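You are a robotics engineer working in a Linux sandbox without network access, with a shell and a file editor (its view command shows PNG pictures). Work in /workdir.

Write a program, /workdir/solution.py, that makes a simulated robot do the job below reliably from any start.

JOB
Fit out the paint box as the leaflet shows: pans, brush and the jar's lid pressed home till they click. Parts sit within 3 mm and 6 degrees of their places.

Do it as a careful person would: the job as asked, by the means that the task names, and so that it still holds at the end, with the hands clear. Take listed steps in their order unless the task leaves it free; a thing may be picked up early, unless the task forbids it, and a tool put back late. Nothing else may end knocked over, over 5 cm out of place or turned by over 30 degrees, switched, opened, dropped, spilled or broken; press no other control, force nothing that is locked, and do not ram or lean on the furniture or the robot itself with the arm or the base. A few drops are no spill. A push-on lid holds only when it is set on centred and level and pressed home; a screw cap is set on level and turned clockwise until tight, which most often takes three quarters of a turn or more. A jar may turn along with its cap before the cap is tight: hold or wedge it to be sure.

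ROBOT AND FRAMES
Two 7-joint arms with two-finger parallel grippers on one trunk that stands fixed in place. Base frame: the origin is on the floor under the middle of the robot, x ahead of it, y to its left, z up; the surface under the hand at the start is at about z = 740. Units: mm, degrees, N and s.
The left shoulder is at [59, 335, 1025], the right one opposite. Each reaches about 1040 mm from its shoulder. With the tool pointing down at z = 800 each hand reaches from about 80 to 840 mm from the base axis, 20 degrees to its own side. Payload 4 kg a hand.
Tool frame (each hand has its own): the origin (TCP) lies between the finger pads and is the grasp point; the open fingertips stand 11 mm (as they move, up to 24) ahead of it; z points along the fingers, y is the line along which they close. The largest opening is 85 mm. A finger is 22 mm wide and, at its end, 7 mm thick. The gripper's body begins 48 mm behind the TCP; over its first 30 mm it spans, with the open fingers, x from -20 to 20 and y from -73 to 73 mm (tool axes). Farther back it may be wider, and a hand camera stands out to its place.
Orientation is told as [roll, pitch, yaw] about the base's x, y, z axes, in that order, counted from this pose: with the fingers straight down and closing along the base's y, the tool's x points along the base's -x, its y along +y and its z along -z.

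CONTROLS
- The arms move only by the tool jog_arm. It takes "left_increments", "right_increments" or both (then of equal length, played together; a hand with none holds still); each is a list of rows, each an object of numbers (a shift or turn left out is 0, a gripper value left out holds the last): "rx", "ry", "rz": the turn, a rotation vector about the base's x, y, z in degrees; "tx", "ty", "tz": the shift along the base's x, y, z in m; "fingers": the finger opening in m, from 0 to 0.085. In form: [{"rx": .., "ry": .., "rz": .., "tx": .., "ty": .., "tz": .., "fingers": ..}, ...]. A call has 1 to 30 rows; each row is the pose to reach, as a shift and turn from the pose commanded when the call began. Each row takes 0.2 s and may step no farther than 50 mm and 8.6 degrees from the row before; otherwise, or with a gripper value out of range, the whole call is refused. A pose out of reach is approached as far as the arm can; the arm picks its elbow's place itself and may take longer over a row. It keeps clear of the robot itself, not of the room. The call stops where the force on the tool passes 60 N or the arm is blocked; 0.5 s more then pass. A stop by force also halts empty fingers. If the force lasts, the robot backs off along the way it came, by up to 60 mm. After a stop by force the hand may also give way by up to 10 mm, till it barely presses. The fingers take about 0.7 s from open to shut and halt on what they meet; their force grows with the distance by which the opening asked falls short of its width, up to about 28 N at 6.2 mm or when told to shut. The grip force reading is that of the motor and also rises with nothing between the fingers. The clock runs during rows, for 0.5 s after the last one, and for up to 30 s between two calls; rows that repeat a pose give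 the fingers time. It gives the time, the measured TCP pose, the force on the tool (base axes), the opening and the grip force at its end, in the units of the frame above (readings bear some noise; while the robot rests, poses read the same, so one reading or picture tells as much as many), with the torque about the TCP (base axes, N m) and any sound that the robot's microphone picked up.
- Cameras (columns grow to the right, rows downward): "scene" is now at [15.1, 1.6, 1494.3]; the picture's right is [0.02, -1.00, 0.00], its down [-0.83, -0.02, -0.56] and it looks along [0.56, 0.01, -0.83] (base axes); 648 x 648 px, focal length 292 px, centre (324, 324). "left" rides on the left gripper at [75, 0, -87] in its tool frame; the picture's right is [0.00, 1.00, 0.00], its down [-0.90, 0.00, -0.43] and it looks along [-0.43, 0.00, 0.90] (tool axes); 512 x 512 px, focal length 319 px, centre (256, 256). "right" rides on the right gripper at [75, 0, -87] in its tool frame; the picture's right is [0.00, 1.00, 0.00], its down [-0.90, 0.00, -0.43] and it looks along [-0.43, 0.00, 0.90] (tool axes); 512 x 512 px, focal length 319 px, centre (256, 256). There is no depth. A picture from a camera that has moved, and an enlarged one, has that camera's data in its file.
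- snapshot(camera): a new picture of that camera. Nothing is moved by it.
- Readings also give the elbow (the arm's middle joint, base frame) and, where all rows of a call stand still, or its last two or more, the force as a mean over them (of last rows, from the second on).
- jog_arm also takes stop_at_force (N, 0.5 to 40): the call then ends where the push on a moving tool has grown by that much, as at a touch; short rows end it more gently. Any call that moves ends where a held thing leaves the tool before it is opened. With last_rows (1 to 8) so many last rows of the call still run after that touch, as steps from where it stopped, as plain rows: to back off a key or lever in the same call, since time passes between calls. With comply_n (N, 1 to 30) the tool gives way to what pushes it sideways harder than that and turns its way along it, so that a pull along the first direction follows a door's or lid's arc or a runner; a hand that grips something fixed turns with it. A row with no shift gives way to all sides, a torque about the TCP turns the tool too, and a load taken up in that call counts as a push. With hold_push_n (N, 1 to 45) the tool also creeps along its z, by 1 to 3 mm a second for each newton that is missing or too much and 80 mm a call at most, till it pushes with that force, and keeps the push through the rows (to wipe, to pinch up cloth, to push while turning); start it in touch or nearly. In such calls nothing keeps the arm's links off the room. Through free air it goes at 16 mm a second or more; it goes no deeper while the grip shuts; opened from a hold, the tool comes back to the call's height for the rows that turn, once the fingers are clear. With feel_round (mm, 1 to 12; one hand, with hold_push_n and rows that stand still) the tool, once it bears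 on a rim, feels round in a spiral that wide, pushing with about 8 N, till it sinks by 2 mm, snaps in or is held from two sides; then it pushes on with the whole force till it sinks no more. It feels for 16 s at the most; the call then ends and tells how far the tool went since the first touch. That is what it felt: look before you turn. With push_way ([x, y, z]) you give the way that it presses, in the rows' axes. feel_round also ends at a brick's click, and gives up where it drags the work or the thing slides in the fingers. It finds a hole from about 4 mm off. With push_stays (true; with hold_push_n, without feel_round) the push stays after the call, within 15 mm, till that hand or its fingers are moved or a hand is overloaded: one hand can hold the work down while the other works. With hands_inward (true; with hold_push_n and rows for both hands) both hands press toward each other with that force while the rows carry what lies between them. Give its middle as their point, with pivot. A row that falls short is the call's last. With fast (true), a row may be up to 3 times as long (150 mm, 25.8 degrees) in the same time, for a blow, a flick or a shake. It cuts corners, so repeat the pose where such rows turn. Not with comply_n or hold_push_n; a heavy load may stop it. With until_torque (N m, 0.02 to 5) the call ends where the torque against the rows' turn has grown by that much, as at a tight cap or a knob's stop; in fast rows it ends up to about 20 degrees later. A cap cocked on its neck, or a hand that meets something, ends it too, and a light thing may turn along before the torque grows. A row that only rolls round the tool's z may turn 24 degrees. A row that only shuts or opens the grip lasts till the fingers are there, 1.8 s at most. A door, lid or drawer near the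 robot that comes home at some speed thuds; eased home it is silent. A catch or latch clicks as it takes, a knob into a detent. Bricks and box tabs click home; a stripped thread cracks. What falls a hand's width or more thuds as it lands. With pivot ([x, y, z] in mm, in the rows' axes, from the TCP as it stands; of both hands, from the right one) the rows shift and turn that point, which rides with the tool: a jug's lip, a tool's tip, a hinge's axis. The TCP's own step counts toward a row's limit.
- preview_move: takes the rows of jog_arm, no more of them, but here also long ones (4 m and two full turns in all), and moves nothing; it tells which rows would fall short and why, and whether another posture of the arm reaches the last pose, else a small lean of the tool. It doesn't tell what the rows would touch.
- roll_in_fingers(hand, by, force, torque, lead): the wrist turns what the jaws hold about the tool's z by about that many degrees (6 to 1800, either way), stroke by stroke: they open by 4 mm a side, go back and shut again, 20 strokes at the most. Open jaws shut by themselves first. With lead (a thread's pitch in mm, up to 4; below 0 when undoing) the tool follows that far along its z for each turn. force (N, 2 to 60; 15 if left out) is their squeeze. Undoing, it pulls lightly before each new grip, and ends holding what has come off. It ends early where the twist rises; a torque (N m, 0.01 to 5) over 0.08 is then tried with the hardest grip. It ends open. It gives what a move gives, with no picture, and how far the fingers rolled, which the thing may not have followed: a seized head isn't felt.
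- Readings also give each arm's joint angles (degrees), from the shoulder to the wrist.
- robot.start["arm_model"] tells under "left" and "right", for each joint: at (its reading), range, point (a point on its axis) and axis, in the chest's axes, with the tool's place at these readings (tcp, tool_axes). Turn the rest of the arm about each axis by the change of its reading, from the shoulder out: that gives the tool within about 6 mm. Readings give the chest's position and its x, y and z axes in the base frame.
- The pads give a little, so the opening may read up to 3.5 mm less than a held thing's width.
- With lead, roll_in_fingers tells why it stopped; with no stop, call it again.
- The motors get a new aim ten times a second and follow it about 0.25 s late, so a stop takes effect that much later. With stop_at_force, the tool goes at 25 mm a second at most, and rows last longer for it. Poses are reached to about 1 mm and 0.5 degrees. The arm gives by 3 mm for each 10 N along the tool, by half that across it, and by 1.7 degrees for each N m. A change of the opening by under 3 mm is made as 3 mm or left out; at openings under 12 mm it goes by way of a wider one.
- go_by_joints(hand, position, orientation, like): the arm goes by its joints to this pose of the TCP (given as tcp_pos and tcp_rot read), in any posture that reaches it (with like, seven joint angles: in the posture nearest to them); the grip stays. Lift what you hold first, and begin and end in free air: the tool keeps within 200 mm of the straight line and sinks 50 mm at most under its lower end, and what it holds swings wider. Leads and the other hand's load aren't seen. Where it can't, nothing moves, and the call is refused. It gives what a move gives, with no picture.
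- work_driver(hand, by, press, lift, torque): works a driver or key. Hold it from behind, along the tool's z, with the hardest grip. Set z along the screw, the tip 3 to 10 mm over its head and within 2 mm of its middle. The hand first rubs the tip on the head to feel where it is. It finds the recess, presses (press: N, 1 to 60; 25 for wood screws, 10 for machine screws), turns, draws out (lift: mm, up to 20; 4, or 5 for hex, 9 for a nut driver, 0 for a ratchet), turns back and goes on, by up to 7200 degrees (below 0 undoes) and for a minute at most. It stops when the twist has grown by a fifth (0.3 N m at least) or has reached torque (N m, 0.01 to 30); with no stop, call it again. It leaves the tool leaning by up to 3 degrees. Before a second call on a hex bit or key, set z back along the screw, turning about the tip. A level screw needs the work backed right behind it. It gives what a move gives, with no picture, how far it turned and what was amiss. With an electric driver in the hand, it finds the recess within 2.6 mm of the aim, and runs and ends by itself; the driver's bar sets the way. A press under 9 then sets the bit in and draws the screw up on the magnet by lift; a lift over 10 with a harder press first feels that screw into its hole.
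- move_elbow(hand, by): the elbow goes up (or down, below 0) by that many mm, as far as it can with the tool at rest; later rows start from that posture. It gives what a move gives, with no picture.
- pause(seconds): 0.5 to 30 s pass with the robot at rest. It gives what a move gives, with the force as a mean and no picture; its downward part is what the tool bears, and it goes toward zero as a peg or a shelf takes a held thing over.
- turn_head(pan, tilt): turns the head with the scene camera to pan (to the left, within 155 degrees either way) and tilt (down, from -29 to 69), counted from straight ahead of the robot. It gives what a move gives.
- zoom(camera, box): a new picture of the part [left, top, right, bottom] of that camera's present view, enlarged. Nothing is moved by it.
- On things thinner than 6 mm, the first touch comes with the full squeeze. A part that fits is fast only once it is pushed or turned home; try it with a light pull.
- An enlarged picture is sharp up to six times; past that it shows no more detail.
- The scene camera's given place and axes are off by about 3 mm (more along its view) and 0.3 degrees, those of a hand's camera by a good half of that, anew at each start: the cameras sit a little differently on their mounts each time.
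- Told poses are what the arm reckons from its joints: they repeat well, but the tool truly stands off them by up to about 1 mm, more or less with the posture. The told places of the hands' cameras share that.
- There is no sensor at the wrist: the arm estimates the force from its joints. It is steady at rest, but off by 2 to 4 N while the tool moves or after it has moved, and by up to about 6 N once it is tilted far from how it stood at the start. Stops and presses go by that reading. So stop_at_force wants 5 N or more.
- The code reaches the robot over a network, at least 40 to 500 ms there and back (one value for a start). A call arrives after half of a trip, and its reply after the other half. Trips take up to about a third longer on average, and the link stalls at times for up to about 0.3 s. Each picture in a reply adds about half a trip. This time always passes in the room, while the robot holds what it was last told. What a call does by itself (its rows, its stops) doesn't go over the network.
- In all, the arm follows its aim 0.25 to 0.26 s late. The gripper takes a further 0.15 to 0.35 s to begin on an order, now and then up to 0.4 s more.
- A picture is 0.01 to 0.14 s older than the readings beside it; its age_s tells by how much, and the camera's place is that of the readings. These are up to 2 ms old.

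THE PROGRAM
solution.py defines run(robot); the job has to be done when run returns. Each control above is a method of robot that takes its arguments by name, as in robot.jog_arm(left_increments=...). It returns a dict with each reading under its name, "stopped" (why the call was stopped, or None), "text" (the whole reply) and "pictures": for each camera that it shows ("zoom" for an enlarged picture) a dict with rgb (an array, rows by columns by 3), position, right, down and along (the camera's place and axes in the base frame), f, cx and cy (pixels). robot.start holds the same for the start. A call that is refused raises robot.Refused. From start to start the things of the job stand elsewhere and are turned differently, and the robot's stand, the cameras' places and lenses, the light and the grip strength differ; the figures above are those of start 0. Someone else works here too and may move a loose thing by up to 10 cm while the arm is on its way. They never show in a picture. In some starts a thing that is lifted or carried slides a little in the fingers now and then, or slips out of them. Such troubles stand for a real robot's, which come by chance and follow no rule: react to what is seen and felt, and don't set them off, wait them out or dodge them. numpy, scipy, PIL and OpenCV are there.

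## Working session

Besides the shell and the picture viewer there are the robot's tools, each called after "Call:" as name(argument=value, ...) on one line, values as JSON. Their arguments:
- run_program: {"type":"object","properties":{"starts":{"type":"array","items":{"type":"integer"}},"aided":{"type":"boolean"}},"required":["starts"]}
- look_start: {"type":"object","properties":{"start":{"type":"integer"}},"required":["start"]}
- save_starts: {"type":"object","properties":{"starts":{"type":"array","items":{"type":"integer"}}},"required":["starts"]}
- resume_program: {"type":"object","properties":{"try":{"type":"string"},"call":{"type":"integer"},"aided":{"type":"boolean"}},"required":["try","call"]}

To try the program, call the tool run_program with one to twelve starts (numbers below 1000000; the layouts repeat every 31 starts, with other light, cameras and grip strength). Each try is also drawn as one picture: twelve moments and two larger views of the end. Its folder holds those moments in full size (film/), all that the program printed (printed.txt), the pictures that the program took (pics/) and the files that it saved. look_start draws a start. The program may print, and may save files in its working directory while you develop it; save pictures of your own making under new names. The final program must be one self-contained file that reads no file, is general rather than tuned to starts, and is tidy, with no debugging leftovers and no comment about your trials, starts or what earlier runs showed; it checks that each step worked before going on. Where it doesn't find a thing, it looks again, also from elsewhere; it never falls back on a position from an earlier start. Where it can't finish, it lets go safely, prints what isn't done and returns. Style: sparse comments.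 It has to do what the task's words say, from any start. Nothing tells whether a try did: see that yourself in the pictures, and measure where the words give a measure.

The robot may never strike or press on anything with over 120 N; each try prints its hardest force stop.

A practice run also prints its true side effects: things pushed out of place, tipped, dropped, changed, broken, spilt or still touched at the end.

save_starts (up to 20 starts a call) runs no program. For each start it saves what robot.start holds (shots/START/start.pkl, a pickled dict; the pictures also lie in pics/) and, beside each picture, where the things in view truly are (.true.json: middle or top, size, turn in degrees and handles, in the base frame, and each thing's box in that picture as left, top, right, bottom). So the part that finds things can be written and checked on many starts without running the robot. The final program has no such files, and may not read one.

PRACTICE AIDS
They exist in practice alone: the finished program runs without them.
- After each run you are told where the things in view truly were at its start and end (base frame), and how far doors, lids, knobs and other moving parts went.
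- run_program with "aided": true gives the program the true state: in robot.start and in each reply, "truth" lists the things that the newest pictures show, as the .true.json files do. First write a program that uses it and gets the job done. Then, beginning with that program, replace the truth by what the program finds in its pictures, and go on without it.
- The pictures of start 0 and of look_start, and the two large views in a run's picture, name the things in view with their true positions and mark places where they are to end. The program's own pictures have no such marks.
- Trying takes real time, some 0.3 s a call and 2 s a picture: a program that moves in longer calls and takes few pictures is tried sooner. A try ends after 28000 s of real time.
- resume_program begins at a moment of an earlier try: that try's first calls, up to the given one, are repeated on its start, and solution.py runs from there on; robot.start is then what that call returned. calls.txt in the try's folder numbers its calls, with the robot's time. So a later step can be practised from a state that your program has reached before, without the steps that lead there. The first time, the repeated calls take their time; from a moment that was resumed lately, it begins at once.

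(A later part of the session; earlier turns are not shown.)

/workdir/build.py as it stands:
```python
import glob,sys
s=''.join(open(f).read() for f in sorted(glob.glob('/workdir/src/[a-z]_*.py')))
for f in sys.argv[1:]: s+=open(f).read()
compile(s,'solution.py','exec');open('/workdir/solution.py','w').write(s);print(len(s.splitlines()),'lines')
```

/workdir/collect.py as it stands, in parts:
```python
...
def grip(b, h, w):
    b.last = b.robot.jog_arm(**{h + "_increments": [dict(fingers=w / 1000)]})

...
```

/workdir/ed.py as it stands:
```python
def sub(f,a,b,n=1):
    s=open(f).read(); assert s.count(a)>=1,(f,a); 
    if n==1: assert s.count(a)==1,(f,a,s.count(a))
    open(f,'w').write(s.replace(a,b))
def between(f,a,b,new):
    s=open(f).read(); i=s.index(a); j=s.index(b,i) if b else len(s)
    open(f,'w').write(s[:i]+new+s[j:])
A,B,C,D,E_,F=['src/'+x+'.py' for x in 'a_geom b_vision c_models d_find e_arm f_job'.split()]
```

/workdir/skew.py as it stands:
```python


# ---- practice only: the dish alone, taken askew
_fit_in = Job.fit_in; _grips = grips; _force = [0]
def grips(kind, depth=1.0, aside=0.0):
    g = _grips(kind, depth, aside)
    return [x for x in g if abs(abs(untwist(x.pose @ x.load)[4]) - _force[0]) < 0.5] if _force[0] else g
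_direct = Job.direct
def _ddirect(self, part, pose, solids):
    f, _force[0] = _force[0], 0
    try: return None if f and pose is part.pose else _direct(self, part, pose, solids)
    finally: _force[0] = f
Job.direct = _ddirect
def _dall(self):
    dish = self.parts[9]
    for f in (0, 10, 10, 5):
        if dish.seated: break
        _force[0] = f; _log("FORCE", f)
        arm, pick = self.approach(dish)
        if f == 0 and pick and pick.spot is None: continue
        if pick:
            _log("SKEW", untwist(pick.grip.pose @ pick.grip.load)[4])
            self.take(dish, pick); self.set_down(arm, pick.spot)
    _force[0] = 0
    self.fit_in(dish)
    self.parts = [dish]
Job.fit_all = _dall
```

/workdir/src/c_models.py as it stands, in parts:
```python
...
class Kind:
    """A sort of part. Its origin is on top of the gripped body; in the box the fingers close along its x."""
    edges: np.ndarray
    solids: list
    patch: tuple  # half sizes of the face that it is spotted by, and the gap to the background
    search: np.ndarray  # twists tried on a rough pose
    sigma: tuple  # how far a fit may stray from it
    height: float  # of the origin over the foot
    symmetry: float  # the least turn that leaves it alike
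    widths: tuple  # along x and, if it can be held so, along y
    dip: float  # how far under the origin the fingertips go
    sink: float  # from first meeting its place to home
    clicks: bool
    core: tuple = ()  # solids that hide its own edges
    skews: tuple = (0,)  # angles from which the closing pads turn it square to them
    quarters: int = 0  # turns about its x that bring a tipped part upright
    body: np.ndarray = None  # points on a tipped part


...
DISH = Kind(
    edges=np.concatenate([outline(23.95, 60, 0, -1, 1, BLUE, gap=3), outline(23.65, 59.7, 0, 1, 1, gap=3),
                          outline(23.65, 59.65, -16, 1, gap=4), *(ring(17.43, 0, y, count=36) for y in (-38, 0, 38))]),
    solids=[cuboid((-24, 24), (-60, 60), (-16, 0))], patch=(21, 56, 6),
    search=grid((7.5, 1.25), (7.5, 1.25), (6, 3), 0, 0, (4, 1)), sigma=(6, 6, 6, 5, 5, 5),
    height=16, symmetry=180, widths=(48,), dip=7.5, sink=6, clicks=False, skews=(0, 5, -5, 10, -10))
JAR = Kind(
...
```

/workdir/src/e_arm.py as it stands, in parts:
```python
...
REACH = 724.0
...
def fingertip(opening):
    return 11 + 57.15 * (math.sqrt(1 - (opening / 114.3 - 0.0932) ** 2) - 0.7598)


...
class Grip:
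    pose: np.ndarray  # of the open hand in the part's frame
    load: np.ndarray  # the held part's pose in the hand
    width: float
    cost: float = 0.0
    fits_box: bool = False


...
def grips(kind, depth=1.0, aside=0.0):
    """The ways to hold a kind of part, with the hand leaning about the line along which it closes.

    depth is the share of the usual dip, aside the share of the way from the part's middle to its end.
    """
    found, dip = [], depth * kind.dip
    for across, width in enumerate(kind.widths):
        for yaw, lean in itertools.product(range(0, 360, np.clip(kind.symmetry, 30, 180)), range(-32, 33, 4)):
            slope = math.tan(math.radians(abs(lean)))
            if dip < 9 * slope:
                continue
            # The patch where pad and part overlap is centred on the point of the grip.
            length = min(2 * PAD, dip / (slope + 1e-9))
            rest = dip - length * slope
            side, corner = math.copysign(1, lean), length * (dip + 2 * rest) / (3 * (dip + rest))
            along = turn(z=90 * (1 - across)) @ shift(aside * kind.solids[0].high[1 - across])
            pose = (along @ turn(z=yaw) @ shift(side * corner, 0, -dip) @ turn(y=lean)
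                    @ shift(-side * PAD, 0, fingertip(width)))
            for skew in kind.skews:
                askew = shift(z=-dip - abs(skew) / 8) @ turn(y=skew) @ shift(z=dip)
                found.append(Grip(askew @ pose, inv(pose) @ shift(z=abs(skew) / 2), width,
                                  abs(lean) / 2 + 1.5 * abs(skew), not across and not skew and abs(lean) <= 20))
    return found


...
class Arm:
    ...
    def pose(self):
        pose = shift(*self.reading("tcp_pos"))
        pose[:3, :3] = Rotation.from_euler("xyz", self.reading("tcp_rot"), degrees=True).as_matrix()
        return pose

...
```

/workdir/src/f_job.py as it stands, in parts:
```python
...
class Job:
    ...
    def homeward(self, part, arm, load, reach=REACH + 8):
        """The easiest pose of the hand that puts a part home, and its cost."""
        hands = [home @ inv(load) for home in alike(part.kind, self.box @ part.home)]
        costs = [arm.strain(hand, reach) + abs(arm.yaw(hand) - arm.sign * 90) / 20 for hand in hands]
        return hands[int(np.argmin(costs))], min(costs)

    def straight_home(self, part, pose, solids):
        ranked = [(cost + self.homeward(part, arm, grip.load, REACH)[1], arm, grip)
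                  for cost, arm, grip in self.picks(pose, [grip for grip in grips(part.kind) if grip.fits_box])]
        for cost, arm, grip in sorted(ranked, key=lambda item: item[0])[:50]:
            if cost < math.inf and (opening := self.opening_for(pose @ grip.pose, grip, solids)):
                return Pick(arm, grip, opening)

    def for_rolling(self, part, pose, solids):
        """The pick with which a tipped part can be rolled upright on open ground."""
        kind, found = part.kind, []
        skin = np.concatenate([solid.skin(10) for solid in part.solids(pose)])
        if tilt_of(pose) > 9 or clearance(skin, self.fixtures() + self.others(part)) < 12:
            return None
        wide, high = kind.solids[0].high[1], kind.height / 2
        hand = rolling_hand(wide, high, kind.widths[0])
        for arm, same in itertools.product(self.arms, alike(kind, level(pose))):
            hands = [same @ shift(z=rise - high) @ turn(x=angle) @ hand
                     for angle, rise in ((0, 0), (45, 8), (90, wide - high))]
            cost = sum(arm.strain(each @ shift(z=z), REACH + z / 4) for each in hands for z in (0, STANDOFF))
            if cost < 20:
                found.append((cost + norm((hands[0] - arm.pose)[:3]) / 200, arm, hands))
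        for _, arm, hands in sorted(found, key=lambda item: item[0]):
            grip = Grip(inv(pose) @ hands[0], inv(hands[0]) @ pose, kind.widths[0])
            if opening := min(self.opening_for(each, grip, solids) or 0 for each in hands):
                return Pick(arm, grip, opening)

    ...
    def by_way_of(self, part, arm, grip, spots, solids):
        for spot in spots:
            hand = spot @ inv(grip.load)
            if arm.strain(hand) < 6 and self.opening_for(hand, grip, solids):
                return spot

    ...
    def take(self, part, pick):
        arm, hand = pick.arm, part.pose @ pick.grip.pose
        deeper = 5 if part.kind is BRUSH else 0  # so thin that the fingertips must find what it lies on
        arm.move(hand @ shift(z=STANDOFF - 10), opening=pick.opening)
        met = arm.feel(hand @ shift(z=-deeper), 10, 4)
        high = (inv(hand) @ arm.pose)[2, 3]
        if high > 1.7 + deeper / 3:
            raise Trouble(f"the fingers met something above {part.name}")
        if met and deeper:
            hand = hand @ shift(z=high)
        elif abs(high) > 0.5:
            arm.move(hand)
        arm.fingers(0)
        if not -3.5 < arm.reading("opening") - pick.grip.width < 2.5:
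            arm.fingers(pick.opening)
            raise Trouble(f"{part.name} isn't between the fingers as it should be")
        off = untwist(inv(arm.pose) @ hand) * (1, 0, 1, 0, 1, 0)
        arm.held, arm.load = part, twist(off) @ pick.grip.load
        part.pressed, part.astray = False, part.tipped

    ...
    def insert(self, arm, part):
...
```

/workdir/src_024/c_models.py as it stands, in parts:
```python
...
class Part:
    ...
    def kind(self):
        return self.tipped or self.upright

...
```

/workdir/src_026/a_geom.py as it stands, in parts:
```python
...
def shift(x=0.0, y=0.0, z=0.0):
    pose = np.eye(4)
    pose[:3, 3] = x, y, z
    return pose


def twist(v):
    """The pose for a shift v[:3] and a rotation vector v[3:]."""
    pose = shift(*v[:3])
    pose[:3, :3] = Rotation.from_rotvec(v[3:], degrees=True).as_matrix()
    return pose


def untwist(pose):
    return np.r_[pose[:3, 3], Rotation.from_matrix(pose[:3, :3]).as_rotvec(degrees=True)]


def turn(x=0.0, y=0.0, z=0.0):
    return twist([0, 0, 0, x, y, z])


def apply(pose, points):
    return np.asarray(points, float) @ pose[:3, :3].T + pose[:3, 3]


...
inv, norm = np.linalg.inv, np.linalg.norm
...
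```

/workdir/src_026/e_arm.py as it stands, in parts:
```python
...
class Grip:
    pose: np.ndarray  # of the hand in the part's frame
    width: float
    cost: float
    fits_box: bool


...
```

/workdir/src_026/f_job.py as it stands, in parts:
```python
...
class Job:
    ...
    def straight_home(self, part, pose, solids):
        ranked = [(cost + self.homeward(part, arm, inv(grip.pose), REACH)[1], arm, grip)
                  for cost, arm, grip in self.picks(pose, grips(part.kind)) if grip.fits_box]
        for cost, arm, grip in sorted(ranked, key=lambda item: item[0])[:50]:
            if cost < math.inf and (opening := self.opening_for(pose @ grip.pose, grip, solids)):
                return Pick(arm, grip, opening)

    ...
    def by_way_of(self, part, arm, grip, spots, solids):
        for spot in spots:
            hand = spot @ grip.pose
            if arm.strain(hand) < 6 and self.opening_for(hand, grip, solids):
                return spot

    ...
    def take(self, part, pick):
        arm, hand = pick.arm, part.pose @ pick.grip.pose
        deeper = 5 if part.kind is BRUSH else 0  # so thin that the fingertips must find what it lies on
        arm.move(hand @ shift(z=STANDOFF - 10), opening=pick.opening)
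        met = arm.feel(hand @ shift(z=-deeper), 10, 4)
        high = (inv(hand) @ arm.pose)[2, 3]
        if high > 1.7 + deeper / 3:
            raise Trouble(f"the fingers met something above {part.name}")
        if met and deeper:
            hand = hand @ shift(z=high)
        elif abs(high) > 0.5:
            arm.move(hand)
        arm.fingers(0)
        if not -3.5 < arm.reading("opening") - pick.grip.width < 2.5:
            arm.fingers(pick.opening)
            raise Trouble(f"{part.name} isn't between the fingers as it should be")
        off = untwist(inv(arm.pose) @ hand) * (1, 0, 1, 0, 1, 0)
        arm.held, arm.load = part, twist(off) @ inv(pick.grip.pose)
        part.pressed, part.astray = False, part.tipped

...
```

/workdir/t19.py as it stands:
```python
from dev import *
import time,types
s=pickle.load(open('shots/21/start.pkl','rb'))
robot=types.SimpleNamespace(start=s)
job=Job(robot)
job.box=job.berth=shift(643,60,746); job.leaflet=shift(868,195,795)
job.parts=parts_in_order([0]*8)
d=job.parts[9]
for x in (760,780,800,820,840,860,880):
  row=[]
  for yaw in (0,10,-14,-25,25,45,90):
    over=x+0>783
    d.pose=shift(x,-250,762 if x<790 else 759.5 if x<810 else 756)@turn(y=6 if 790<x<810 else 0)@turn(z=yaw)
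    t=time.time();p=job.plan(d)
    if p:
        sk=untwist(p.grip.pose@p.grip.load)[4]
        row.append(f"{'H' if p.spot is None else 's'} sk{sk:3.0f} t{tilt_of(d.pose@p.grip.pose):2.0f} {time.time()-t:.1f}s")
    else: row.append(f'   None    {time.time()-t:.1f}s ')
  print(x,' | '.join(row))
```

Call:
run_program(starts=[21,6,9,18,52], aided=true)

```text
start 21: the program ran to its end; ended at 187 s after 74 calls; force stops 0; side effects: none; picture: runs/029_start21/film.png
truly, at the start (base frame, mm): mixing dish middle [798.0, -250.0, 752.0], turned 76.0 degrees; water jar middle [614.0, -119.0, 765.0], turned -11.0 degrees; paint pan middle [634.0, 245.0, 753.0], turned 43.0 degrees; paint pan middle [765.0, 167.0, 753.0], turned -168.0 degrees; paint pan middle [524.0, 169.0, 753.0], turned -42.0 degrees; paint pan middle [790.0, 352.0, 752.0], turned -101.0 degrees; paint pan middle [502.0, 233.0, 753.0], turned 121.0 degrees; paint pan middle [486.0, 453.0, 751.0], turned 110.0 degrees; paint pan middle [768.0, 434.0, 753.0], turned 55.0 degrees; paint pan middle [541.0, 365.0, 753.0], turned 84.0 degrees; jar lid middle [644.0, -302.0, 752.0], turned -97.0 degrees; travel brush middle [537.0, -200.0, 758.0], turned -90.0 degrees; paint parts board middle [623.0, 60.0, 749.0], turned -90.0 degrees; paint box middle [643.0, 60.0, 753.0], turned -90.0 degrees
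truly, at the end (base frame, mm): mixing dish middle [472.0, 46.0, 754.0], turned 90.0 degrees; water jar middle [614.0, -119.0, 765.0], turned -11.0 degrees; paint pan middle [634.0, 245.0, 753.0], turned 43.0 degrees; paint pan middle [765.0, 167.0, 753.0], turned -168.0 degrees; paint pan middle [524.0, 169.0, 753.0], turned -42.0 degrees; paint pan middle [790.0, 352.0, 752.0], turned -101.0 degrees; paint pan middle [502.0, 233.0, 753.0], turned 121.0 degrees; paint pan middle [486.0, 453.0, 751.0], turned 110.0 degrees; paint pan middle [768.0, 434.0, 753.0], turned 55.0 degrees; paint pan middle [541.0, 365.0, 753.0], turned 84.0 degrees; jar lid middle [644.0, -302.0, 752.0], turned -97.0 degrees; travel brush middle [537.0, -200.0, 758.0], turned -90.0 degrees; teal stitched napkin middle [586.0, 652.0, 741.0], its own corners [[718.0, 531.0, 741.0], [709.0, 775.0, 742.0], [462.0, 768.0, 741.0], [471.0, 524.0, 743.0]], 100% lying open
mixing dish isn't between the fingers as it should be
mixing dish isn't between the fingers as it should be
mixing dish isn't between the fingers as it should be
Not done: pan 1, pan 2, pan 3, pan 4, pan 5, pan 6, pan 7, pan 8, brush, mixing dish, jar, lid
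calls 74 t 186.9

start 6: the program ran to its end; ended at 436 s after 108 calls; force stops 0; side effects: none; picture: runs/029_start6/film.png
truly, at the start (base frame, mm): mixing dish middle [785.0, -346.0, 754.0], turned 118.0 degrees; water jar middle [611.0, -242.0, 765.0], turned -20.0 degrees; paint pan middle [616.0, 148.0, 753.0], turned -74.0 degrees; paint pan middle [760.0, 65.0, 753.0], turned 165.0 degrees; paint pan middle [708.0, 192.0, 753.0], turned 81.0 degrees; paint pan middle [794.0, 255.0, 751.0], turned 38.0 degrees; paint pan middle [687.0, 354.0, 751.0], turned -115.0 degrees; paint pan middle [526.0, 102.0, 753.0], turned -135.0 degrees; paint pan middle [782.0, 356.0, 751.0], turned -143.0 degrees; paint pan middle [476.0, 12.0, 753.0], turned -77.0 degrees; jar lid middle [595.0, -344.0, 752.0], turned 93.0 degrees; travel brush middle [537.0, -300.0, 758.0], turned -90.0 degrees; paint parts board middle [623.0, -40.0, 749.0], turned -90.0 degrees; paint box middle [643.0, -40.0, 753.0], turned -90.0 degrees
truly, at the end (base frame, mm): mixing dish middle [516.0, 188.0, 754.0], turned 180.0 degrees; water jar middle [611.0, -242.0, 765.0], turned -20.0 degrees; paint pan middle [616.0, 148.0, 753.0], turned -74.0 degrees; paint pan middle [760.0, 65.0, 753.0], turned 165.0 degrees; paint pan middle [708.0, 192.0, 753.0], turned 81.0 degrees; paint pan middle [794.0, 255.0, 751.0], turned 38.0 degrees; paint pan middle [687.0, 354.0, 751.0], turned -115.0 degrees; paint pan middle [526.0, 102.0, 753.0], turned -135.0 degrees; paint pan middle [782.0, 356.0, 751.0], turned -143.0 degrees; paint pan middle [476.0, 12.0, 753.0], turned -77.0 degrees; jar lid middle [595.0, -344.0, 752.0], turned 93.0 degrees; travel brush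 middle [537.0, -300.0, 758.0], turned -90.0 degrees; teal stitched napkin middle [586.0, 552.0, 741.0], its own corners [[718.0, 431.0, 741.0], [709.0, 675.0, 742.0], [462.0, 668.0, 741.0], [471.0, 424.0, 743.0]], 100% lying open
mixing dish isn't between the fingers as it should be
mixing dish isn't between the fingers as it should be
mixing dish isn't between the fingers as it should be
Not done: pan 1, pan 2, pan 3, pan 4, pan 5, pan 6, pan 7, pan 8, brush, mixing dish, jar, lid
calls 108 t 435.7

start 9: the program ran to its end; ended at 179 s after 82 calls; force stops 0; side effects: none; picture: runs/029_start9/film.png
truly, at the start (base frame, mm): mixing dish middle [797.0, -249.0, 753.0], turned 132.0 degrees; water jar middle [619.0, -120.0, 765.0], turned 104.0 degrees; paint pan middle [672.0, 269.0, 753.0], turned -102.0 degrees; paint pan middle [733.0, 256.0, 753.0], turned 94.0 degrees; paint pan middle [586.0, 455.0, 751.0], turned 134.0 degrees; paint pan middle [797.0, 368.0, 751.0], turned 80.0 degrees; paint pan middle [485.0, 325.0, 753.0], turned -147.0 degrees; paint pan middle [527.0, 161.0, 753.0], turned -43.0 degrees; paint pan middle [774.0, 448.0, 752.0], turned 135.0 degrees; paint pan middle [519.0, 89.0, 753.0], turned 15.0 degrees; jar lid middle [699.0, -289.0, 752.0], turned -81.0 degrees; travel brush middle [537.0, -200.0, 758.0], turned -90.0 degrees; paint parts board middle [623.0, 60.0, 749.0], turned -90.0 degrees; paint box middle [643.0, 60.0, 753.0], turned -90.0 degrees
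truly, at the end (base frame, mm): mixing dish middle [627.0, 122.0, 758.0], turned 90.0 degrees; water jar middle [619.0, -120.0, 765.0], turned 104.0 degrees; paint pan middle [672.0, 269.0, 753.0], turned -102.0 degrees; paint pan middle [733.0, 256.0, 753.0], turned 94.0 degrees; paint pan middle [586.0, 455.0, 751.0], turned 134.0 degrees; paint pan middle [797.0, 368.0, 751.0], turned 80.0 degrees; paint pan middle [485.0, 325.0, 753.0], turned -147.0 degrees; paint pan middle [527.0, 161.0, 753.0], turned -43.0 degrees; paint pan middle [774.0, 448.0, 752.0], turned 135.0 degrees; paint pan middle [519.0, 89.0, 753.0], turned 15.0 degrees; jar lid middle [699.0, -289.0, 752.0], turned -81.0 degrees; travel brush middle [537.0, -200.0, 758.0], turned -90.0 degrees; teal stitched napkin middle [586.0, 652.0, 741.0], its own corners [[718.0, 530.0, 741.0], [709.0, 774.0, 742.0], [463.0, 768.0, 741.0], [471.0, 524.0, 743.0]], 100% lying open
The paint box is fitted out.
calls 82 t 179.2

start 18: the program ran to its end; ended at 199 s after 84 calls; force stops 0; side effects: none; picture: runs/029_start18/film.png
truly, at the start (base frame, mm): mixing dish middle [775.0, -273.0, 754.0], turned 96.0 degrees; water jar middle [617.0, -132.0, 765.0], turned 144.0 degrees; paint pan middle [628.0, 261.0, 753.0], turned -96.0 degrees; paint pan middle [738.0, 245.0, 753.0], turned -146.0 degrees; paint pan middle [672.0, 453.0, 751.0], turned -169.0 degrees; paint pan middle [789.0, 433.0, 752.0], turned 33.0 degrees; paint pan middle [539.0, 454.0, 750.0], turned 102.0 degrees; paint pan middle [550.0, 261.0, 753.0], turned 8.0 degrees; paint pan middle [791.0, 332.0, 752.0], turned 52.0 degrees; paint pan middle [477.0, 173.0, 753.0], turned 175.0 degrees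; jar lid middle [666.0, -311.0, 752.0], turned 157.0 degrees; travel brush middle [537.0, -200.0, 758.0], turned -90.0 degrees; paint parts board middle [623.0, 60.0, 749.0], turned -90.0 degrees; paint box middle [643.0, 60.0, 753.0], turned -90.0 degrees
truly, at the end (base frame, mm): mixing dish middle [627.0, 121.0, 758.0], turned 90.0 degrees; water jar middle [617.0, -132.0, 765.0], turned 144.0 degrees; paint pan middle [628.0, 261.0, 753.0], turned -96.0 degrees; paint pan middle [738.0, 245.0, 753.0], turned -146.0 degrees; paint pan middle [672.0, 453.0, 751.0], turned -169.0 degrees; paint pan middle [789.0, 433.0, 752.0], turned 33.0 degrees; paint pan middle [539.0, 454.0, 750.0], turned 102.0 degrees; paint pan middle [550.0, 261.0, 753.0], turned 8.0 degrees; paint pan middle [791.0, 332.0, 752.0], turned 52.0 degrees; paint pan middle [477.0, 173.0, 753.0], turned 175.0 degrees; jar lid middle [666.0, -311.0, 752.0], turned 157.0 degrees; travel brush middle [537.0, -200.0, 758.0], turned -90.0 degrees; teal stitched napkin middle [586.0, 652.0, 741.0], its own corners [[718.0, 530.0, 741.0], [709.0, 774.0, 742.0], [463.0, 768.0, 741.0], [471.0, 524.0, 743.0]], 100% lying open
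The paint box is fitted out.
calls 84 t 198.2

start 52: the program ran to its end; ended at 332 s after 122 calls; force stops 0; side effects: none; picture: runs/029_start52/film.png
truly, at the start (base frame, mm): mixing dish middle [797.0, -250.0, 752.0], turned 76.0 degrees; water jar middle [614.0, -119.0, 765.0], turned -12.0 degrees; paint pan middle [634.0, 245.0, 753.0], turned 42.0 degrees; paint pan middle [765.0, 167.0, 753.0], turned -168.0 degrees; paint pan middle [524.0, 169.0, 753.0], turned -42.0 degrees; paint pan middle [791.0, 352.0, 752.0], turned -101.0 degrees; paint pan middle [502.0, 233.0, 753.0], turned 121.0 degrees; paint pan middle [486.0, 452.0, 751.0], turned 110.0 degrees; paint pan middle [768.0, 434.0, 753.0], turned 55.0 degrees; paint pan middle [541.0, 365.0, 753.0], turned 83.0 degrees; jar lid middle [644.0, -302.0, 752.0], turned -97.0 degrees; travel brush middle [537.0, -200.0, 758.0], turned -90.0 degrees; paint parts board middle [623.0, 60.0, 749.0], turned -90.0 degrees; paint box middle [643.0, 60.0, 753.0], turned -90.0 degrees; paint box leaflet middle [893.0, 60.0, 873.0], turned -90.0 degrees; teal stitched napkin middle [586.0, 652.0, 741.0], its own corners [[718.0, 530.0, 741.0], [709.0, 774.0, 742.0], [463.0, 768.0, 741.0], [471.0, 524.0, 743.0]], 100% lying open
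truly, at the end (base frame, mm): mixing dish middle [628.0, 122.0, 758.0], turned 90.0 degrees; water jar middle [614.0, -119.0, 765.0], turned -12.0 degrees; paint pan middle [634.0, 245.0, 753.0], turned 42.0 degrees; paint pan middle [765.0, 167.0, 753.0], turned -168.0 degrees; paint pan middle [524.0, 169.0, 753.0], turned -42.0 degrees; paint pan middle [791.0, 352.0, 752.0], turned -101.0 degrees; paint pan middle [502.0, 233.0, 753.0], turned 121.0 degrees; paint pan middle [486.0, 452.0, 751.0], turned 110.0 degrees; paint pan middle [768.0, 434.0, 753.0], turned 55.0 degrees; paint pan middle [541.0, 365.0, 753.0], turned 83.0 degrees; jar lid middle [644.0, -302.0, 752.0], turned -97.0 degrees; travel brush middle [537.0, -200.0, 758.0], turned -90.0 degrees; teal stitched napkin middle [586.0, 652.0, 741.0], its own corners [[718.0, 530.0, 741.0], [709.0, 774.0, 742.0], [463.0, 768.0, 741.0], [471.0, 524.0, 743.0]], 100% lying open
mixing dish isn't between the fingers as it should be
mixing dish isn't between the fingers as it should be
The paint box is fitted out.
calls 122 t 331.5
```

```bash
cd /workdir && for s in 21 52 9; do echo == $s; sed -n '/FORCE/,$p' runs/029_start$s/log.txt | grep -v "snapshot\|zoom\|find_part" | cut -c1-230 | head -${N:-62}; done
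```

```text
== 21
FORCE 0
approach ['mixing dish']
  #19 t76 r n13  [782.6, -250.4, 890.6] [7.7, 2.5, -101.8] F [2.3, 0.6, 0.7] op 85.2  
  plan right lean 16.0 tcp [ 0.    3.72 16.29] w48 op64 yaw -104 spot None 0.0s
  #21 t78 r n3  [794.6, -264.0, 819.7] [0.1, 15.6, -103.8] F [1.3, 1.8, 2.0] op 64.4  
  fit_closely mixing dish [ 798.58 -249.94  759.57    8.54    1.53  165.76] q0.92 truth [798.0, -250.0, 752.0] y76.0 t7 err [-0.25  0.02 -0.38] 0.1s
  plan right lean 42.0 tcp [ 4.06  3.07 14.3 ] w48 op64 yaw -103 spot [ 514.26   49.54 -179.79] 0.4s
SKEW 9.999999999999998
take ['mixing dish', '']
  #23 t80 r n2  [791.5, -257.7, 808.7] [4.2, 10.3, -103.4] F [0.0, 1.7, 1.5] op 64.4  
  #24 t82 r n9 {'stop_at_force': 10} [794.8, -251.5, 774.7] [4.2, 10.4, -102.9] F [1.3, 1.2, 2.0] op 64.4  
  #25 t84 r n1  [795.2, -251.7, 775.1] [4.3, 10.4, -102.9] F [0.5, 1.8, 3.6] op 49.2  
set_down ['right', '']
  #26 t88 r n17  [514.0, 46.7, 800.8] [0.0, 12.1, -89.7] F [1.4, 0.5, 0.2] op 49.2  
  fit_held mixing dish slip [ 1.54  0.24 -4.64  0.07  0.62  0.17] q0.53 truth [513.0, 49.0, 778.0] y90.0 t11 err [ 1.26  0.35 -1.77] 0.8s
  #28 t90 r n1  [513.8, 47.2, 784.5] [-0.1, 11.5, -90.2] F [0.2, 0.0, 0.0] op 49.2  
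  #29 t91 r n10 {'stop_at_force': 6} [514.7, 47.0, 780.7] [-0.1, 11.7, -90.2] F [0.1, -0.6, 2.3] op 49.2 the force on the tool ch 
  #30 t93 r n1  [514.8, 47.0, 780.6] [0.0, 11.7, -89.7] F [1.1, 1.0, 2.0] op 59.6  
  #31 t94 r n3  [514.2, 37.4, 825.1] [0.0, 11.7, -89.7] F [0.8, -0.5, 2.0] op 59.2  
FORCE 10
approach ['mixing dish']
  #32 t98 r n16  [420.0, -499.6, 949.6] [-0.1, 0.1, -90.0] F [1.0, 0.4, 1.1] op 85.2  
  #33 t101 l n14  [514.7, 49.6, 893.9] [0.0, -0.3, 90.2] F [-2.4, 3.1, -1.8] op 85.2  
  plan left lean 30.0 tcp [ 3.75  0.   12.51] w48 op64 yaw 91 spot [514.26  49.54   0.21] 0.7s
  #35 t103 l n3  [524.9, 49.5, 818.7] [9.8, 0.1, 91.0] F [-3.4, 2.3, 0.4] op 64.4  
  fit_closely mixing dish [513.88  49.64 762.5   -0.44   0.47   1.09] q0.76 truth [513.0, 49.0, 754.0] y91.0 t0 err [0.82 0.58 0.5 ] 4.3s
  plan left lean 30.0 tcp [ 3.75  0.   12.51] w48 op64 yaw 91 spot [514.26  49.54   0.21] 0.6s
SKEW 9.999999999999998
take ['mixing dish', '']
  #37 t108 l n1  [523.6, 50.6, 809.5] [10.6, 0.6, 91.0] F [-3.5, 1.4, 1.3] op 64.4  
  #38 t111 l n9 {'stop_at_force': 10} [518.3, 50.0, 774.2] [10.6, 0.6, 91.0] F [-3.0, 0.9, 1.9] op 64.4  
  #39 t111 l n1  [517.3, 49.9, 775.7] [10.5, 0.1, 91.0] F [-3.1, 0.9, 1.3] op 64.4  
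  #40 t113 l n1  [522.3, 49.2, 784.9] [10.2, 0.3, 91.1] F [1.6, 1.3, 12.5] op 22.4  
  #41 t116 l n1  [522.2, 49.5, 785.3] [10.2, 0.3, 91.1] F [-2.8, 0.8, -1.3] op 64.8  
  take !! mixing dish isn't between the fingers as it should be
recover []
  #42 t117 l n2  [525.5, 49.9, 819.9] [10.2, 0.3, 91.1] F [-3.6, 2.0, -1.2] op 64.8  
inspect []
  #43 t121 l n14  [419.8, 499.4, 949.8] [0.3, -0.1, 90.0] F [-1.3, 3.0, -1.4] op 85.2  
  fit_box (array([642.32,  60.45, 746.02,  -0.  ,  -0.01,   0.27]), 0.83) 0.3s
FORCE 0
approach ['mixing dish']
  #45 t125 l n14  [514.0, 51.1, 893.2] [0.0, -0.3, 91.2] F [-3.3, 1.2, -0.1] op 85.2  
  plan left lean 0.0 tcp [ 0.    0.   14.09] w48 op64 yaw 91 spot None 0.0s
  #47 t127 l n3  [500.3, 48.0, 819.3] [0.0, 0.1, 91.1] F [-2.3, 2.5, 0.0] op 64.4  
  fit_closely mixing dish [500.82  48.23 761.76   0.1   -0.13   0.87] q0.84 truth [501.0, 48.0, 754.0] y91.0 t0 err [-0.16  0.24 -0.24] 8.0s
  plan left lean 0.0 tcp [ 0.    0.   14.09] w48 op64 yaw 91 spot None 0.0s
FORCE 10
approach ['mixing dish']
  #49 t132 l n3  [501.7, 48.8, 892.3] [-0.2, -0.1, 89.8] F [0.0, 3.0, -1.4] op 64.4  
  plan left lean 30.0 tcp [ 3.75  0.   12.51] w48 op64 yaw 91 spot [514.26  49.54   0.21] 1.4s
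  #51 t135 l n3  [511.4, 48.5, 818.1] [10.2, -0.2, 90.8] F [-0.6, 1.2, 0.8] op 64.4  
  fit_closely mixing dish [501.42  48.13 762.52  -0.35   0.38   0.9 ] q0.78 truth [501.0, 48.0, 754.0] y91.0 t0 err [0.36 0.08 0.52] 6.5s
  plan left lean 30.0 tcp [ 3.75  0.   12.51] w48 op64 yaw 91 spot [514.26  49.54   0.21] 0.6s
SKEW 9.999999999999998
take ['mixing dish', '']
  #53 t140 l n1  [511.9, 48.2, 809.8] [10.1, 0.3, 90.8] F [-2.0, 1.5, 1.2] op 64.4  
  #54 t143 l n9 {'stop_at_force': 10} [504.6, 48.3, 774.7] [10.7, 0.2, 91.3] F [-0.9, 2.5, 0.0] op 64.4  
  #55 t146 l n1  [512.7, 47.5, 785.6] [9.2, 0.6, 91.2] F [-2.9, 1.8, -0.3] op 0.0 the held thing left the  
  #56 t147 l n1  [513.0, 47.6, 785.2] [9.3, 0.6, 91.2] F [-2.4, 2.3, -0.3] op 64.0  
  take !! mixing dish isn't between the fingers as it should be
recover []
== 52
FORCE 0
approach ['mixing dish']
  #19 t76 r n13  [784.7, -251.6, 889.1] [7.4, 2.0, -102.4] F [-0.9, -1.3, -1.0] op 85.1  
  plan right lean 12.0 tcp [ 0.    3.07 15.91] w48 op64 yaw -105 spot None 0.0s
  #21 t79 r n3  [793.3, -261.2, 821.3] [-0.1, 12.0, -104.7] F [0.9, 1.6, -2.4] op 64.4  
  fit_closely mixing dish [ 797.18 -251.56  758.53    8.57    1.4   165.25] q0.93 truth [797.0, -250.0, 752.0] y76.0 t7 err [-0.65 -1.59 -1.43] 0.1s
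  plan right lean 38.0 tcp [ 3.98  2.16 13.81] w48 op64 yaw -104 spot [514.41  50.5  179.78] 0.7s
SKEW 9.999999999999996
take ['mixing dish', '']
  #23 t81 r n2  [790.9, -255.9, 806.4] [4.1, 6.3, -103.7] F [-0.7, -0.8, 0.9] op 64.1  
  #24 t83 r n9 {'stop_at_force': 10} [794.8, -252.8, 773.6] [4.6, 6.4, -103.7] F [0.4, -0.9, -1.2] op 64.1  
  #25 t84 r n1  [793.8, -252.5, 772.5] [4.1, 6.3, -104.3] F [0.8, -0.5, -0.7] op 64.4  
  #26 t86 r n1  [794.1, -252.6, 772.8] [4.2, 6.3, -104.3] F [2.2, -0.3, 0.1] op 49.7  
set_down ['right', '']
  #27 t90 r n17  [513.5, 48.8, 800.2] [0.0, 7.9, -90.0] F [-1.6, -0.8, -2.8] op 49.7  
  fit_held mixing dish slip [ 0.07 -0.29 -3.45 -0.15  1.22  1.12] q0.55 truth [513.0, 52.0, 780.0] y92.0 t11 err [ 0.16 -0.23 -1.67] 0.7s
  #29 t92 r n1  [515.4, 47.6, 781.6] [0.0, 6.9, -91.1] F [0.7, 1.3, -2.8] op 49.7  
  #30 t94 r n10 {'stop_at_force': 6} [515.6, 47.5, 778.7] [0.1, 7.2, -91.5] F [0.9, -0.6, 0.3] op 49.7 the force on the tool ch 
  #31 t95 r n1  [515.6, 47.6, 778.7] [0.2, 6.7, -91.5] F [0.3, -0.8, -0.6] op 59.6  
  #32 t96 r n3  [514.5, 42.5, 823.5] [0.2, 6.7, -91.5] F [-0.1, 0.4, -0.2] op 59.6  
FORCE 10
approach ['mixing dish']
  #33 t100 r n17  [420.0, -500.2, 949.5] [-0.1, 0.1, -90.1] F [1.4, 0.7, -1.2] op 85.1  
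  #34 t105 l n14  [515.5, 50.7, 895.8] [-0.1, -0.1, 89.9] F [-0.9, 0.2, 0.5] op 85.1  
  plan left lean 30.0 tcp [ 3.75  0.   12.51] w48 op64 yaw 90 spot [514.41  50.5   -0.22] 0.6s
  #36 t107 l n3  [526.4, 52.1, 817.8] [10.0, -0.2, 89.9] F [-1.4, 0.5, 1.0] op 64.4  
  fit_closely mixing dish [515.94  50.86 762.35  -0.27   1.34  -0.03] q0.69 truth [514.0, 51.0, 754.0] y90.0 t0 err [ 1.76 -0.18  0.35] 3.5s
  fit_closely mixing dish [515.95  50.85 762.37  -0.28   1.36  -0.03] q0.69 truth [514.0, 51.0, 754.0] y90.0 t0 err [ 1.76 -0.18  0.37] 4.4s
  fit_closely mixing dish [515.94  50.86 762.35  -0.28   1.33  -0.02] q0.69 truth [514.0, 51.0, 754.0] y90.0 t0 err [ 1.76 -0.18  0.35] 7.1s
  fit_closely mixing dish [515.96  50.85 762.39  -0.29   1.36  -0.02] q0.69 truth [514.0, 51.0, 754.0] y90.0 t0 err [ 1.77 -0.19  0.39] 7.7s
  fit_closely mixing dish [515.87  88.78 762.23  -0.06   1.09  -0.03] q0.48 truth [514.0, 51.0, 754.0] y90.0 t0 err [ 1.72 37.78  0.23] 5.7s
  fit_closely mixing dish [515.87  12.78 762.43   1.36   1.06  -0.24] q0.57 truth [514.0, 51.0, 754.0] y90.0 t0 err [  1.73 -38.03   0.43] 6.2s
  find_outline !! mixing dish isn't seen
  plan left lean 30.0 tcp [ 3.75  0.   12.51] w48 op64 yaw 90 spot [514.41  50.5   -0.22] 0.8s
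SKEW 9.999999999999998
take ['mixing dish', '']
  #38 t136 l n1  [527.4, 49.6, 809.8] [11.6, 0.4, 89.9] F [-1.1, 0.0, 1.2] op 64.4  
  #39 t138 l n9 {'stop_at_force': 10} [518.5, 51.6, 774.2] [11.2, 0.3, 90.4] F [1.2, 0.6, 2.1] op 64.4  
  #40 t139 l n1  [521.3, 50.1, 774.3] [11.2, 0.4, 89.9] F [0.7, 1.4, 1.6] op 64.4  
  #41 t141 l n1  [525.7, 49.8, 785.7] [10.7, 0.1, 89.9] F [-0.8, 1.4, 1.0] op 0.0 the held thing left the  
  #42 t143 l n1  [525.7, 49.9, 785.3] [10.9, 0.1, 89.9] F [-0.7, 0.5, 0.5] op 64.1  
  take !! mixing dish isn't between the fingers as it should be
recover []
  #43 t144 l n2  [534.6, 49.9, 829.3] [10.8, 0.1, 89.9] F [0.3, 1.2, -1.1] op 64.1  
inspect []
  #44 t148 l n14  [419.6, 500.5, 949.8] [-0.1, 0.1, 90.2] F [0.3, 0.0, 2.0] op 85.1  
  fit_box (array([644.04,  60.26, 746.05,  -0.  ,  -0.01,   0.06]), 0.72) 0.3s
FORCE 0
approach ['mixing dish']
  #46 t152 l n14  [517.3, 51.3, 892.9] [0.1, -0.1, 89.8] F [-0.6, 0.6, 0.4] op 85.1  
  plan left lean 0.0 tcp [ 0.    0.   14.09] w48 op64 yaw 90 spot None 0.0s
  #48 t155 l n3  [499.9, 49.7, 820.4] [0.1, -0.1, 89.8] F [0.5, 2.2, 2.3] op 64.1  
  fit_closely mixing dish [500.7   49.82 761.79   0.17  -0.5   -0.02] q0.82 truth [500.0, 50.0, 754.0] y90.0 t0 err [ 0.77 -0.16 -0.21] 6.8s
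  plan left lean 0.0 tcp [ 0.    0.   14.09] w48 op64 yaw 90 spot None 0.0s
FORCE 10
approach ['mixing dish']
  #50 t162 l n3  [500.1, 49.5, 891.0] [0.0, 0.0, 90.3] F [0.3, 0.8, 1.3] op 64.1  
  plan left lean 30.0 tcp [ 3.75  0.   12.51] w48 op64 yaw 90 spot [514.41  50.5   -0.22] 0.8s
  #52 t164 l n3  [512.6, 50.2, 817.8] [9.9, -0.2, 90.2] F [-1.5, 0.7, 1.5] op 64.1  
  fit_closely mixing dish [501.45  49.77 762.28  -0.25   0.59   0.04] q0.67 truth [500.0, 50.0, 754.0] y90.0 t0 err [ 1.37 -0.27  0.28] 4.7s
  fit_closely mixing dish [501.43  49.78 762.23  -0.22   0.54   0.04] q0.67 truth [500.0, 50.0, 754.0] y90.0 t0 err [ 1.35 -0.25  0.23] 4.3s
  fit_closely mixing dish [501.45  49.77 762.28  -0.25   0.6    0.04] q0.67 truth [500.0, 50.0, 754.0] y90.0 t0 err [ 1.37 -0.26  0.28] 5.5s
== 9
FORCE 0
approach ['mixing dish']
  #19 t76 r n21  [783.3, -251.1, 889.5] [-6.4, 4.5, 131.6] F [-1.4, -1.3, -2.0] op 85.1  
  plan right lean 16.0 tcp [ 0.    3.72 16.29] w48 op64 yaw -228 spot None 0.0s
  #21 t78 r n2  [787.8, -237.7, 821.1] [0.0, 15.0, 132.4] F [-1.3, -2.0, -0.6] op 64.1  
  fit_closely mixing dish [ 797.68 -249.21  760.29    1.76    3.84   42.37] q0.92 truth [797.0, -249.0, 753.0] y132.0 t5 err [ 0.11 -0.18 -0.69] 0.2s
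  plan right lean 20.0 tcp [ 0.    3.92 16.55] w48 op64 yaw -227 spot None 0.0s
FORCE 10
approach ['mixing dish']
  #23 t84 r n22  [779.6, -251.3, 888.8] [8.1, 0.9, -89.7] F [-1.1, 0.2, -1.4] op 64.1  
  plan right lean 30.0 tcp [-3.75  0.   12.51] w48 op64 yaw -48 spot [383.38   0.91  -0.2 ] 1.1s
  #25 t87 r n8  [790.4, -258.0, 818.0] [9.8, 1.3, -47.7] F [-1.8, -1.9, -2.1] op 64.4  
  fit_closely mixing dish [ 797.92 -249.69  761.11    1.82    4.66   42.38] q0.89 truth [797.0, -249.0, 753.0] y132.0 t5 err [ 0.23 -0.69  0.14] 0.3s
  plan right lean 38.0 tcp [-3.98  2.16 13.81] w48 op64 yaw -48 spot [383.38   0.91  -0.2 ] 1.4s
SKEW -10.0
take ['mixing dish', '']
  #27 t89 r n2  [789.4, -251.7, 809.5] [6.5, -4.9, -48.6] F [-1.3, -1.1, -0.7] op 64.1  
  #28 t92 r n9 {'stop_at_force': 10} [794.5, -250.7, 775.4] [6.2, -4.5, -48.5] F [-0.6, -0.2, -2.1] op 64.1  
  #29 t93 r n1  [794.9, -250.4, 775.7] [6.1, -4.5, -48.6] F [-1.0, -0.7, -1.0] op 48.7  
set_down ['right', '']
  #30 t98 r n19  [383.8, 3.6, 794.0] [0.0, -7.9, -90.0] F [0.9, -2.3, -2.2] op 48.7  
  fit_held mixing dish slip [-1.06 -0.09 -5.49 -0.39 -0.   -0.09] q0.48 truth [383.0, 2.0, 771.0] y90.0 t10 err [ 0.58 -0.47 -1.38] 0.7s
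  #32 t100 r n1  [383.0, 3.0, 779.2] [0.5, -7.9, -90.1] F [-0.5, -1.9, -2.7] op 48.7  
  #33 t101 r n11 {'stop_at_force': 6} [383.1, 2.8, 774.3] [0.6, -7.9, -90.1] F [-0.4, -1.0, -1.6] op 48.7 the force on the tool ch 
  #34 t102 r n1  [383.2, 2.8, 774.4] [0.6, -7.9, -90.1] F [0.1, -0.9, -1.9] op 59.1  
  #35 t104 r n3  [382.9, 8.9, 819.1] [0.6, -7.8, -90.1] F [-1.5, 0.1, -1.5] op 59.1  
FORCE 10
approach ['mixing dish']
  #36 t108 r n16  [419.3, -500.4, 949.9] [0.0, 0.2, -90.0] F [-1.1, -0.1, -1.0] op 85.1  
  #37 t111 l n15  [383.6, 0.7, 887.6] [0.0, -0.3, 90.0] F [-0.3, 1.7, 0.5] op 85.1  
  plan left lean 30.0 tcp [ 3.75  0.   12.51] w48 op64 yaw 89 spot [383.38   0.91  -0.2 ] 2.0s
  #39 t114 l n3  [392.9, 1.8, 815.6] [10.1, 1.4, 89.4] F [0.2, 1.0, 0.5] op 64.4  
  fit_closely mixing dish [382.77   1.64 756.31  -0.55   0.44  -0.4 ] q0.72 truth [382.0, 1.0, 748.0] y90.0 t0 err [0.71 0.56 0.31] 5.2s
  plan left lean 30.0 tcp [ 3.75  0.   12.51] w48 op64 yaw 90 spot [383.38   0.91  -0.2 ] 1.4s
SKEW 9.999999999999998
take ['mixing dish', '']
  #41 t119 l n1  [393.5, 2.5, 803.7] [10.4, 0.4, 89.9] F [1.2, 0.0, 0.8] op 64.4  
  #42 t121 l n9 {'stop_at_force': 10} [386.3, 1.8, 768.8] [10.4, 0.9, 89.5] F [0.2, 0.2, 0.7] op 64.4  
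  #43 t123 l n1  [386.1, 1.9, 769.1] [10.4, 0.9, 89.4] F [0.3, 2.7, 1.3] op 48.7  
set_down ['left', '']
  #44 t125 l n6  [383.7, 0.8, 792.9] [0.0, 0.2, 89.9] F [1.4, 0.1, 0.3] op 48.7  
  fit_held !! mixing dish doesn't show in the hand
  #46 t126 l n1  [383.6, 0.6, 772.8] [0.1, 0.2, 89.9] F [0.3, 0.4, 2.9] op 48.7  
  #47 t128 l n12 {'stop_at_force': 6} [383.4, 0.6, 772.7] [0.0, 0.2, 89.9] F [0.2, 0.6, -0.8] op 48.7 the force on the tool ch 
  #48 t129 l n1  [383.6, 0.5, 773.0] [0.0, 0.2, 89.9] F [0.2, 0.5, 0.6] op 59.1  
  #49 t130 l n3  [383.5, 1.1, 818.3] [-0.1, 0.3, 89.9] F [0.1, 1.2, -0.7] op 59.1  
FORCE 5
approach ['mixing dish']
  #50 t132 l n3  [382.8, 0.7, 892.9] [-0.1, 0.3, 89.9] F [0.4, 0.0, -1.1] op 59.1  
  plan left lean 15.0 tcp [-1.88  0.   13.38] w48 op64 yaw 90 spot [383.38   0.91  -0.2 ] 0.7s
  #52 t134 l n3  [377.7, 0.7, 817.4] [-4.8, 0.9, 90.1] F [-0.8, 0.5, 1.1] op 64.1  
  fit_closely mixing dish [382.77   0.5  755.6    0.16  -0.04  -0.17] q0.85 truth [383.0, 0.0, 748.0] y90.0 t0 err [-0.22  0.52 -0.4 ] 0.1s
  plan left lean 15.0 tcp [-1.88  0.   13.38] w48 op64 yaw 90 spot [383.38   0.91  -0.2 ] 0.7s
SKEW -4.999999999999999
take ['mixing dish', '']
  #54 t136 l n1  [377.6, -0.3, 803.3] [-4.9, -0.1, 89.5] F [-0.4, -0.9, 1.6] op 64.4  
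  #55 t138 l n9 {'stop_at_force': 10} [380.9, 0.7, 769.1] [-5.2, -0.4, 89.9] F [-1.4, 0.1, 0.8] op 64.4  
  #56 t140 l n1  [381.1, 0.8, 769.4] [-5.2, -0.3, 89.9] F [-1.5, 0.0, 1.0] op 48.4  
set_down ['left', '']
  #57 t142 l n5  [383.1, 2.0, 795.8] [-0.2, -0.3, 89.8] F [0.2, 0.9, -0.9] op 48.4  
  fit_held mixing dish slip [ 0.08 -0.14 -2.21  0.62 -0.38 -0.21] q0.53 truth [383.0, 1.0, 774.0] y90.0 t5 err [ 0.1   0.94 -0.4 ] 0.6s
  #59 t143 l n1  [383.6, 0.7, 776.3] [-0.3, 0.3, 89.8] F [-0.5, 2.0, -1.4] op 48.4  
```

```bash
cd /workdir && python3 - <<'E'
from ed import *
sub(C,"# angles from which the closing pads turn it square to them","# how far out of square the pads may meet its sides, to gain reach")
sub(C,"skews=(0, 5, -5, 10, -10)","skews=(0, 4, -4, 7, -7)")
sub(E_,"""    pose: np.ndarray  # of the open hand in the part's frame
    load: np.ndarray  # the held part's pose in the hand
""","""    pose: np.ndarray  # of the hand in the part's frame
""")
between(E_,"                askew = shift(","    return found\n","""                upper_tip = shift(-np.sign(skew) * width / 2, 0, -dip)
                found.append(Grip(upper_tip @ turn(y=skew) @ inv(upper_tip) @ pose, width,
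                                  abs(lean) / 2 + 1.5 * abs(skew), not across and not skew and abs(lean) <= 20))
""")
sub(F,"self.homeward(part, arm, grip.load, REACH)","self.homeward(part, arm, inv(grip.pose), REACH)")
sub(F,"grip = Grip(inv(pose) @ hands[0], inv(hands[0]) @ pose, kind.widths[0])","grip = Grip(inv(pose) @ hands[0], kind.widths[0])")
sub(F,"hand = spot @ inv(grip.load)\n","hand = spot @ grip.pose\n")
sub(F,"twist(off) @ pick.grip.load","twist(off) @ inv(pick.grip.pose)")
sub('t19.py',"sk=untwist(p.grip.pose@p.grip.load)[4]","sk=math.degrees(math.asin(p.grip.pose[2,1]))")
sub('skew.py',"abs(abs(untwist(x.pose @ x.load)[4]) - _force[0])","abs(abs(math.degrees(math.asin(x.pose[2, 1]))) - _force[0])")
sub('skew.py',"untwist(pick.grip.pose @ pick.grip.load)[4]","math.degrees(math.asin(pick.grip.pose[2, 1]))")
sub('skew.py',"(0, 10, 10, 5)","(0, 7, 7, 4)")
E
export OMP_NUM_THREADS=1; python3 t19.py; python3 - <<'E'
import os;os.chdir('/workdir')
import sys;sys.path.insert(0,'.')
from dev import *
for g in grips(DISH):
    if g.cost in (0,6,10.5) and abs(g.pose[2,0])<.02: print(g.cost,apply(g.pose,[(0,24,-fingertip(48)),(0,-24,-fingertip(48))]).ravel())
E
python3 build.py dbg.py skew.py
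```

```text
760 H sk  0 t 8 0.1s | H sk  0 t 8 0.0s | H sk  0 t 8 0.0s | H sk  0 t 8 0.0s | H sk  0 t 4 0.0s | H sk  0 t 8 0.0s | H sk  0 t 8 0.0s
780 H sk  0 t12 0.0s | s sk  4 t 4 0.6s | H sk  0 t12 0.0s | H sk  0 t12 0.0s | H sk  0 t12 0.0s | H sk  0 t 8 0.0s | H sk  0 t 8 0.0s
800    None    1.2s  |    None    1.0s  | s sk  7 t11 0.5s | s sk  0 t30 0.7s | s sk  7 t10 0.7s | H sk  0 t16 0.0s | H sk  0 t10 0.0s
820 s sk  7 t11 0.6s |    None    1.0s  | s sk  7 t 8 0.6s | H sk  0 t20 0.0s | s sk  7 t 8 0.6s | H sk  0 t20 0.0s | H sk  0 t12 0.0s
840    None    1.0s  |    None    0.9s  | s sk  7 t17 0.6s | s sk  4 t24 0.6s | s sk  7 t21 0.6s | H sk  0 t20 0.0s | H sk  0 t16 0.0s
860    None    0.8s  |    None    1.0s  |    None    1.0s  | s sk  7 t25 0.6s |    None    1.0s  | s sk  0 t32 0.6s | H sk  0 t20 0.0s
880    None    0.9s  |    None    0.9s  |    None    0.9s  | s sk  7 t33 0.6s |    None    0.9s  | s sk  4 t32 0.5s | H sk  0 t20 0.0s
0.0 [-24.    0.   -7.5  24.   -0.   -7.5]
6.0 [-24.     0.    -7.5   23.88  -0.   -10.85]
6.0 [-23.88   0.   -10.85  24.    -0.    -7.5 ]
10.5 [-24.     0.    -7.5   23.64  -0.   -13.35]
10.5 [-23.64   0.   -13.35  24.    -0.    -7.5 ]
0.0 [ 24.   -0.   -7.5 -24.    0.   -7.5]
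6.0 [ 23.88  -0.   -10.85 -24.     0.    -7.5 ]
6.0 [ 24.    -0.    -7.5  -23.88   0.   -10.85]
10.5 [ 23.64  -0.   -13.35 -24.     0.    -7.5 ]
10.5 [ 24.    -0.    -7.5  -23.64   0.   -13.35]
1603 lines
```

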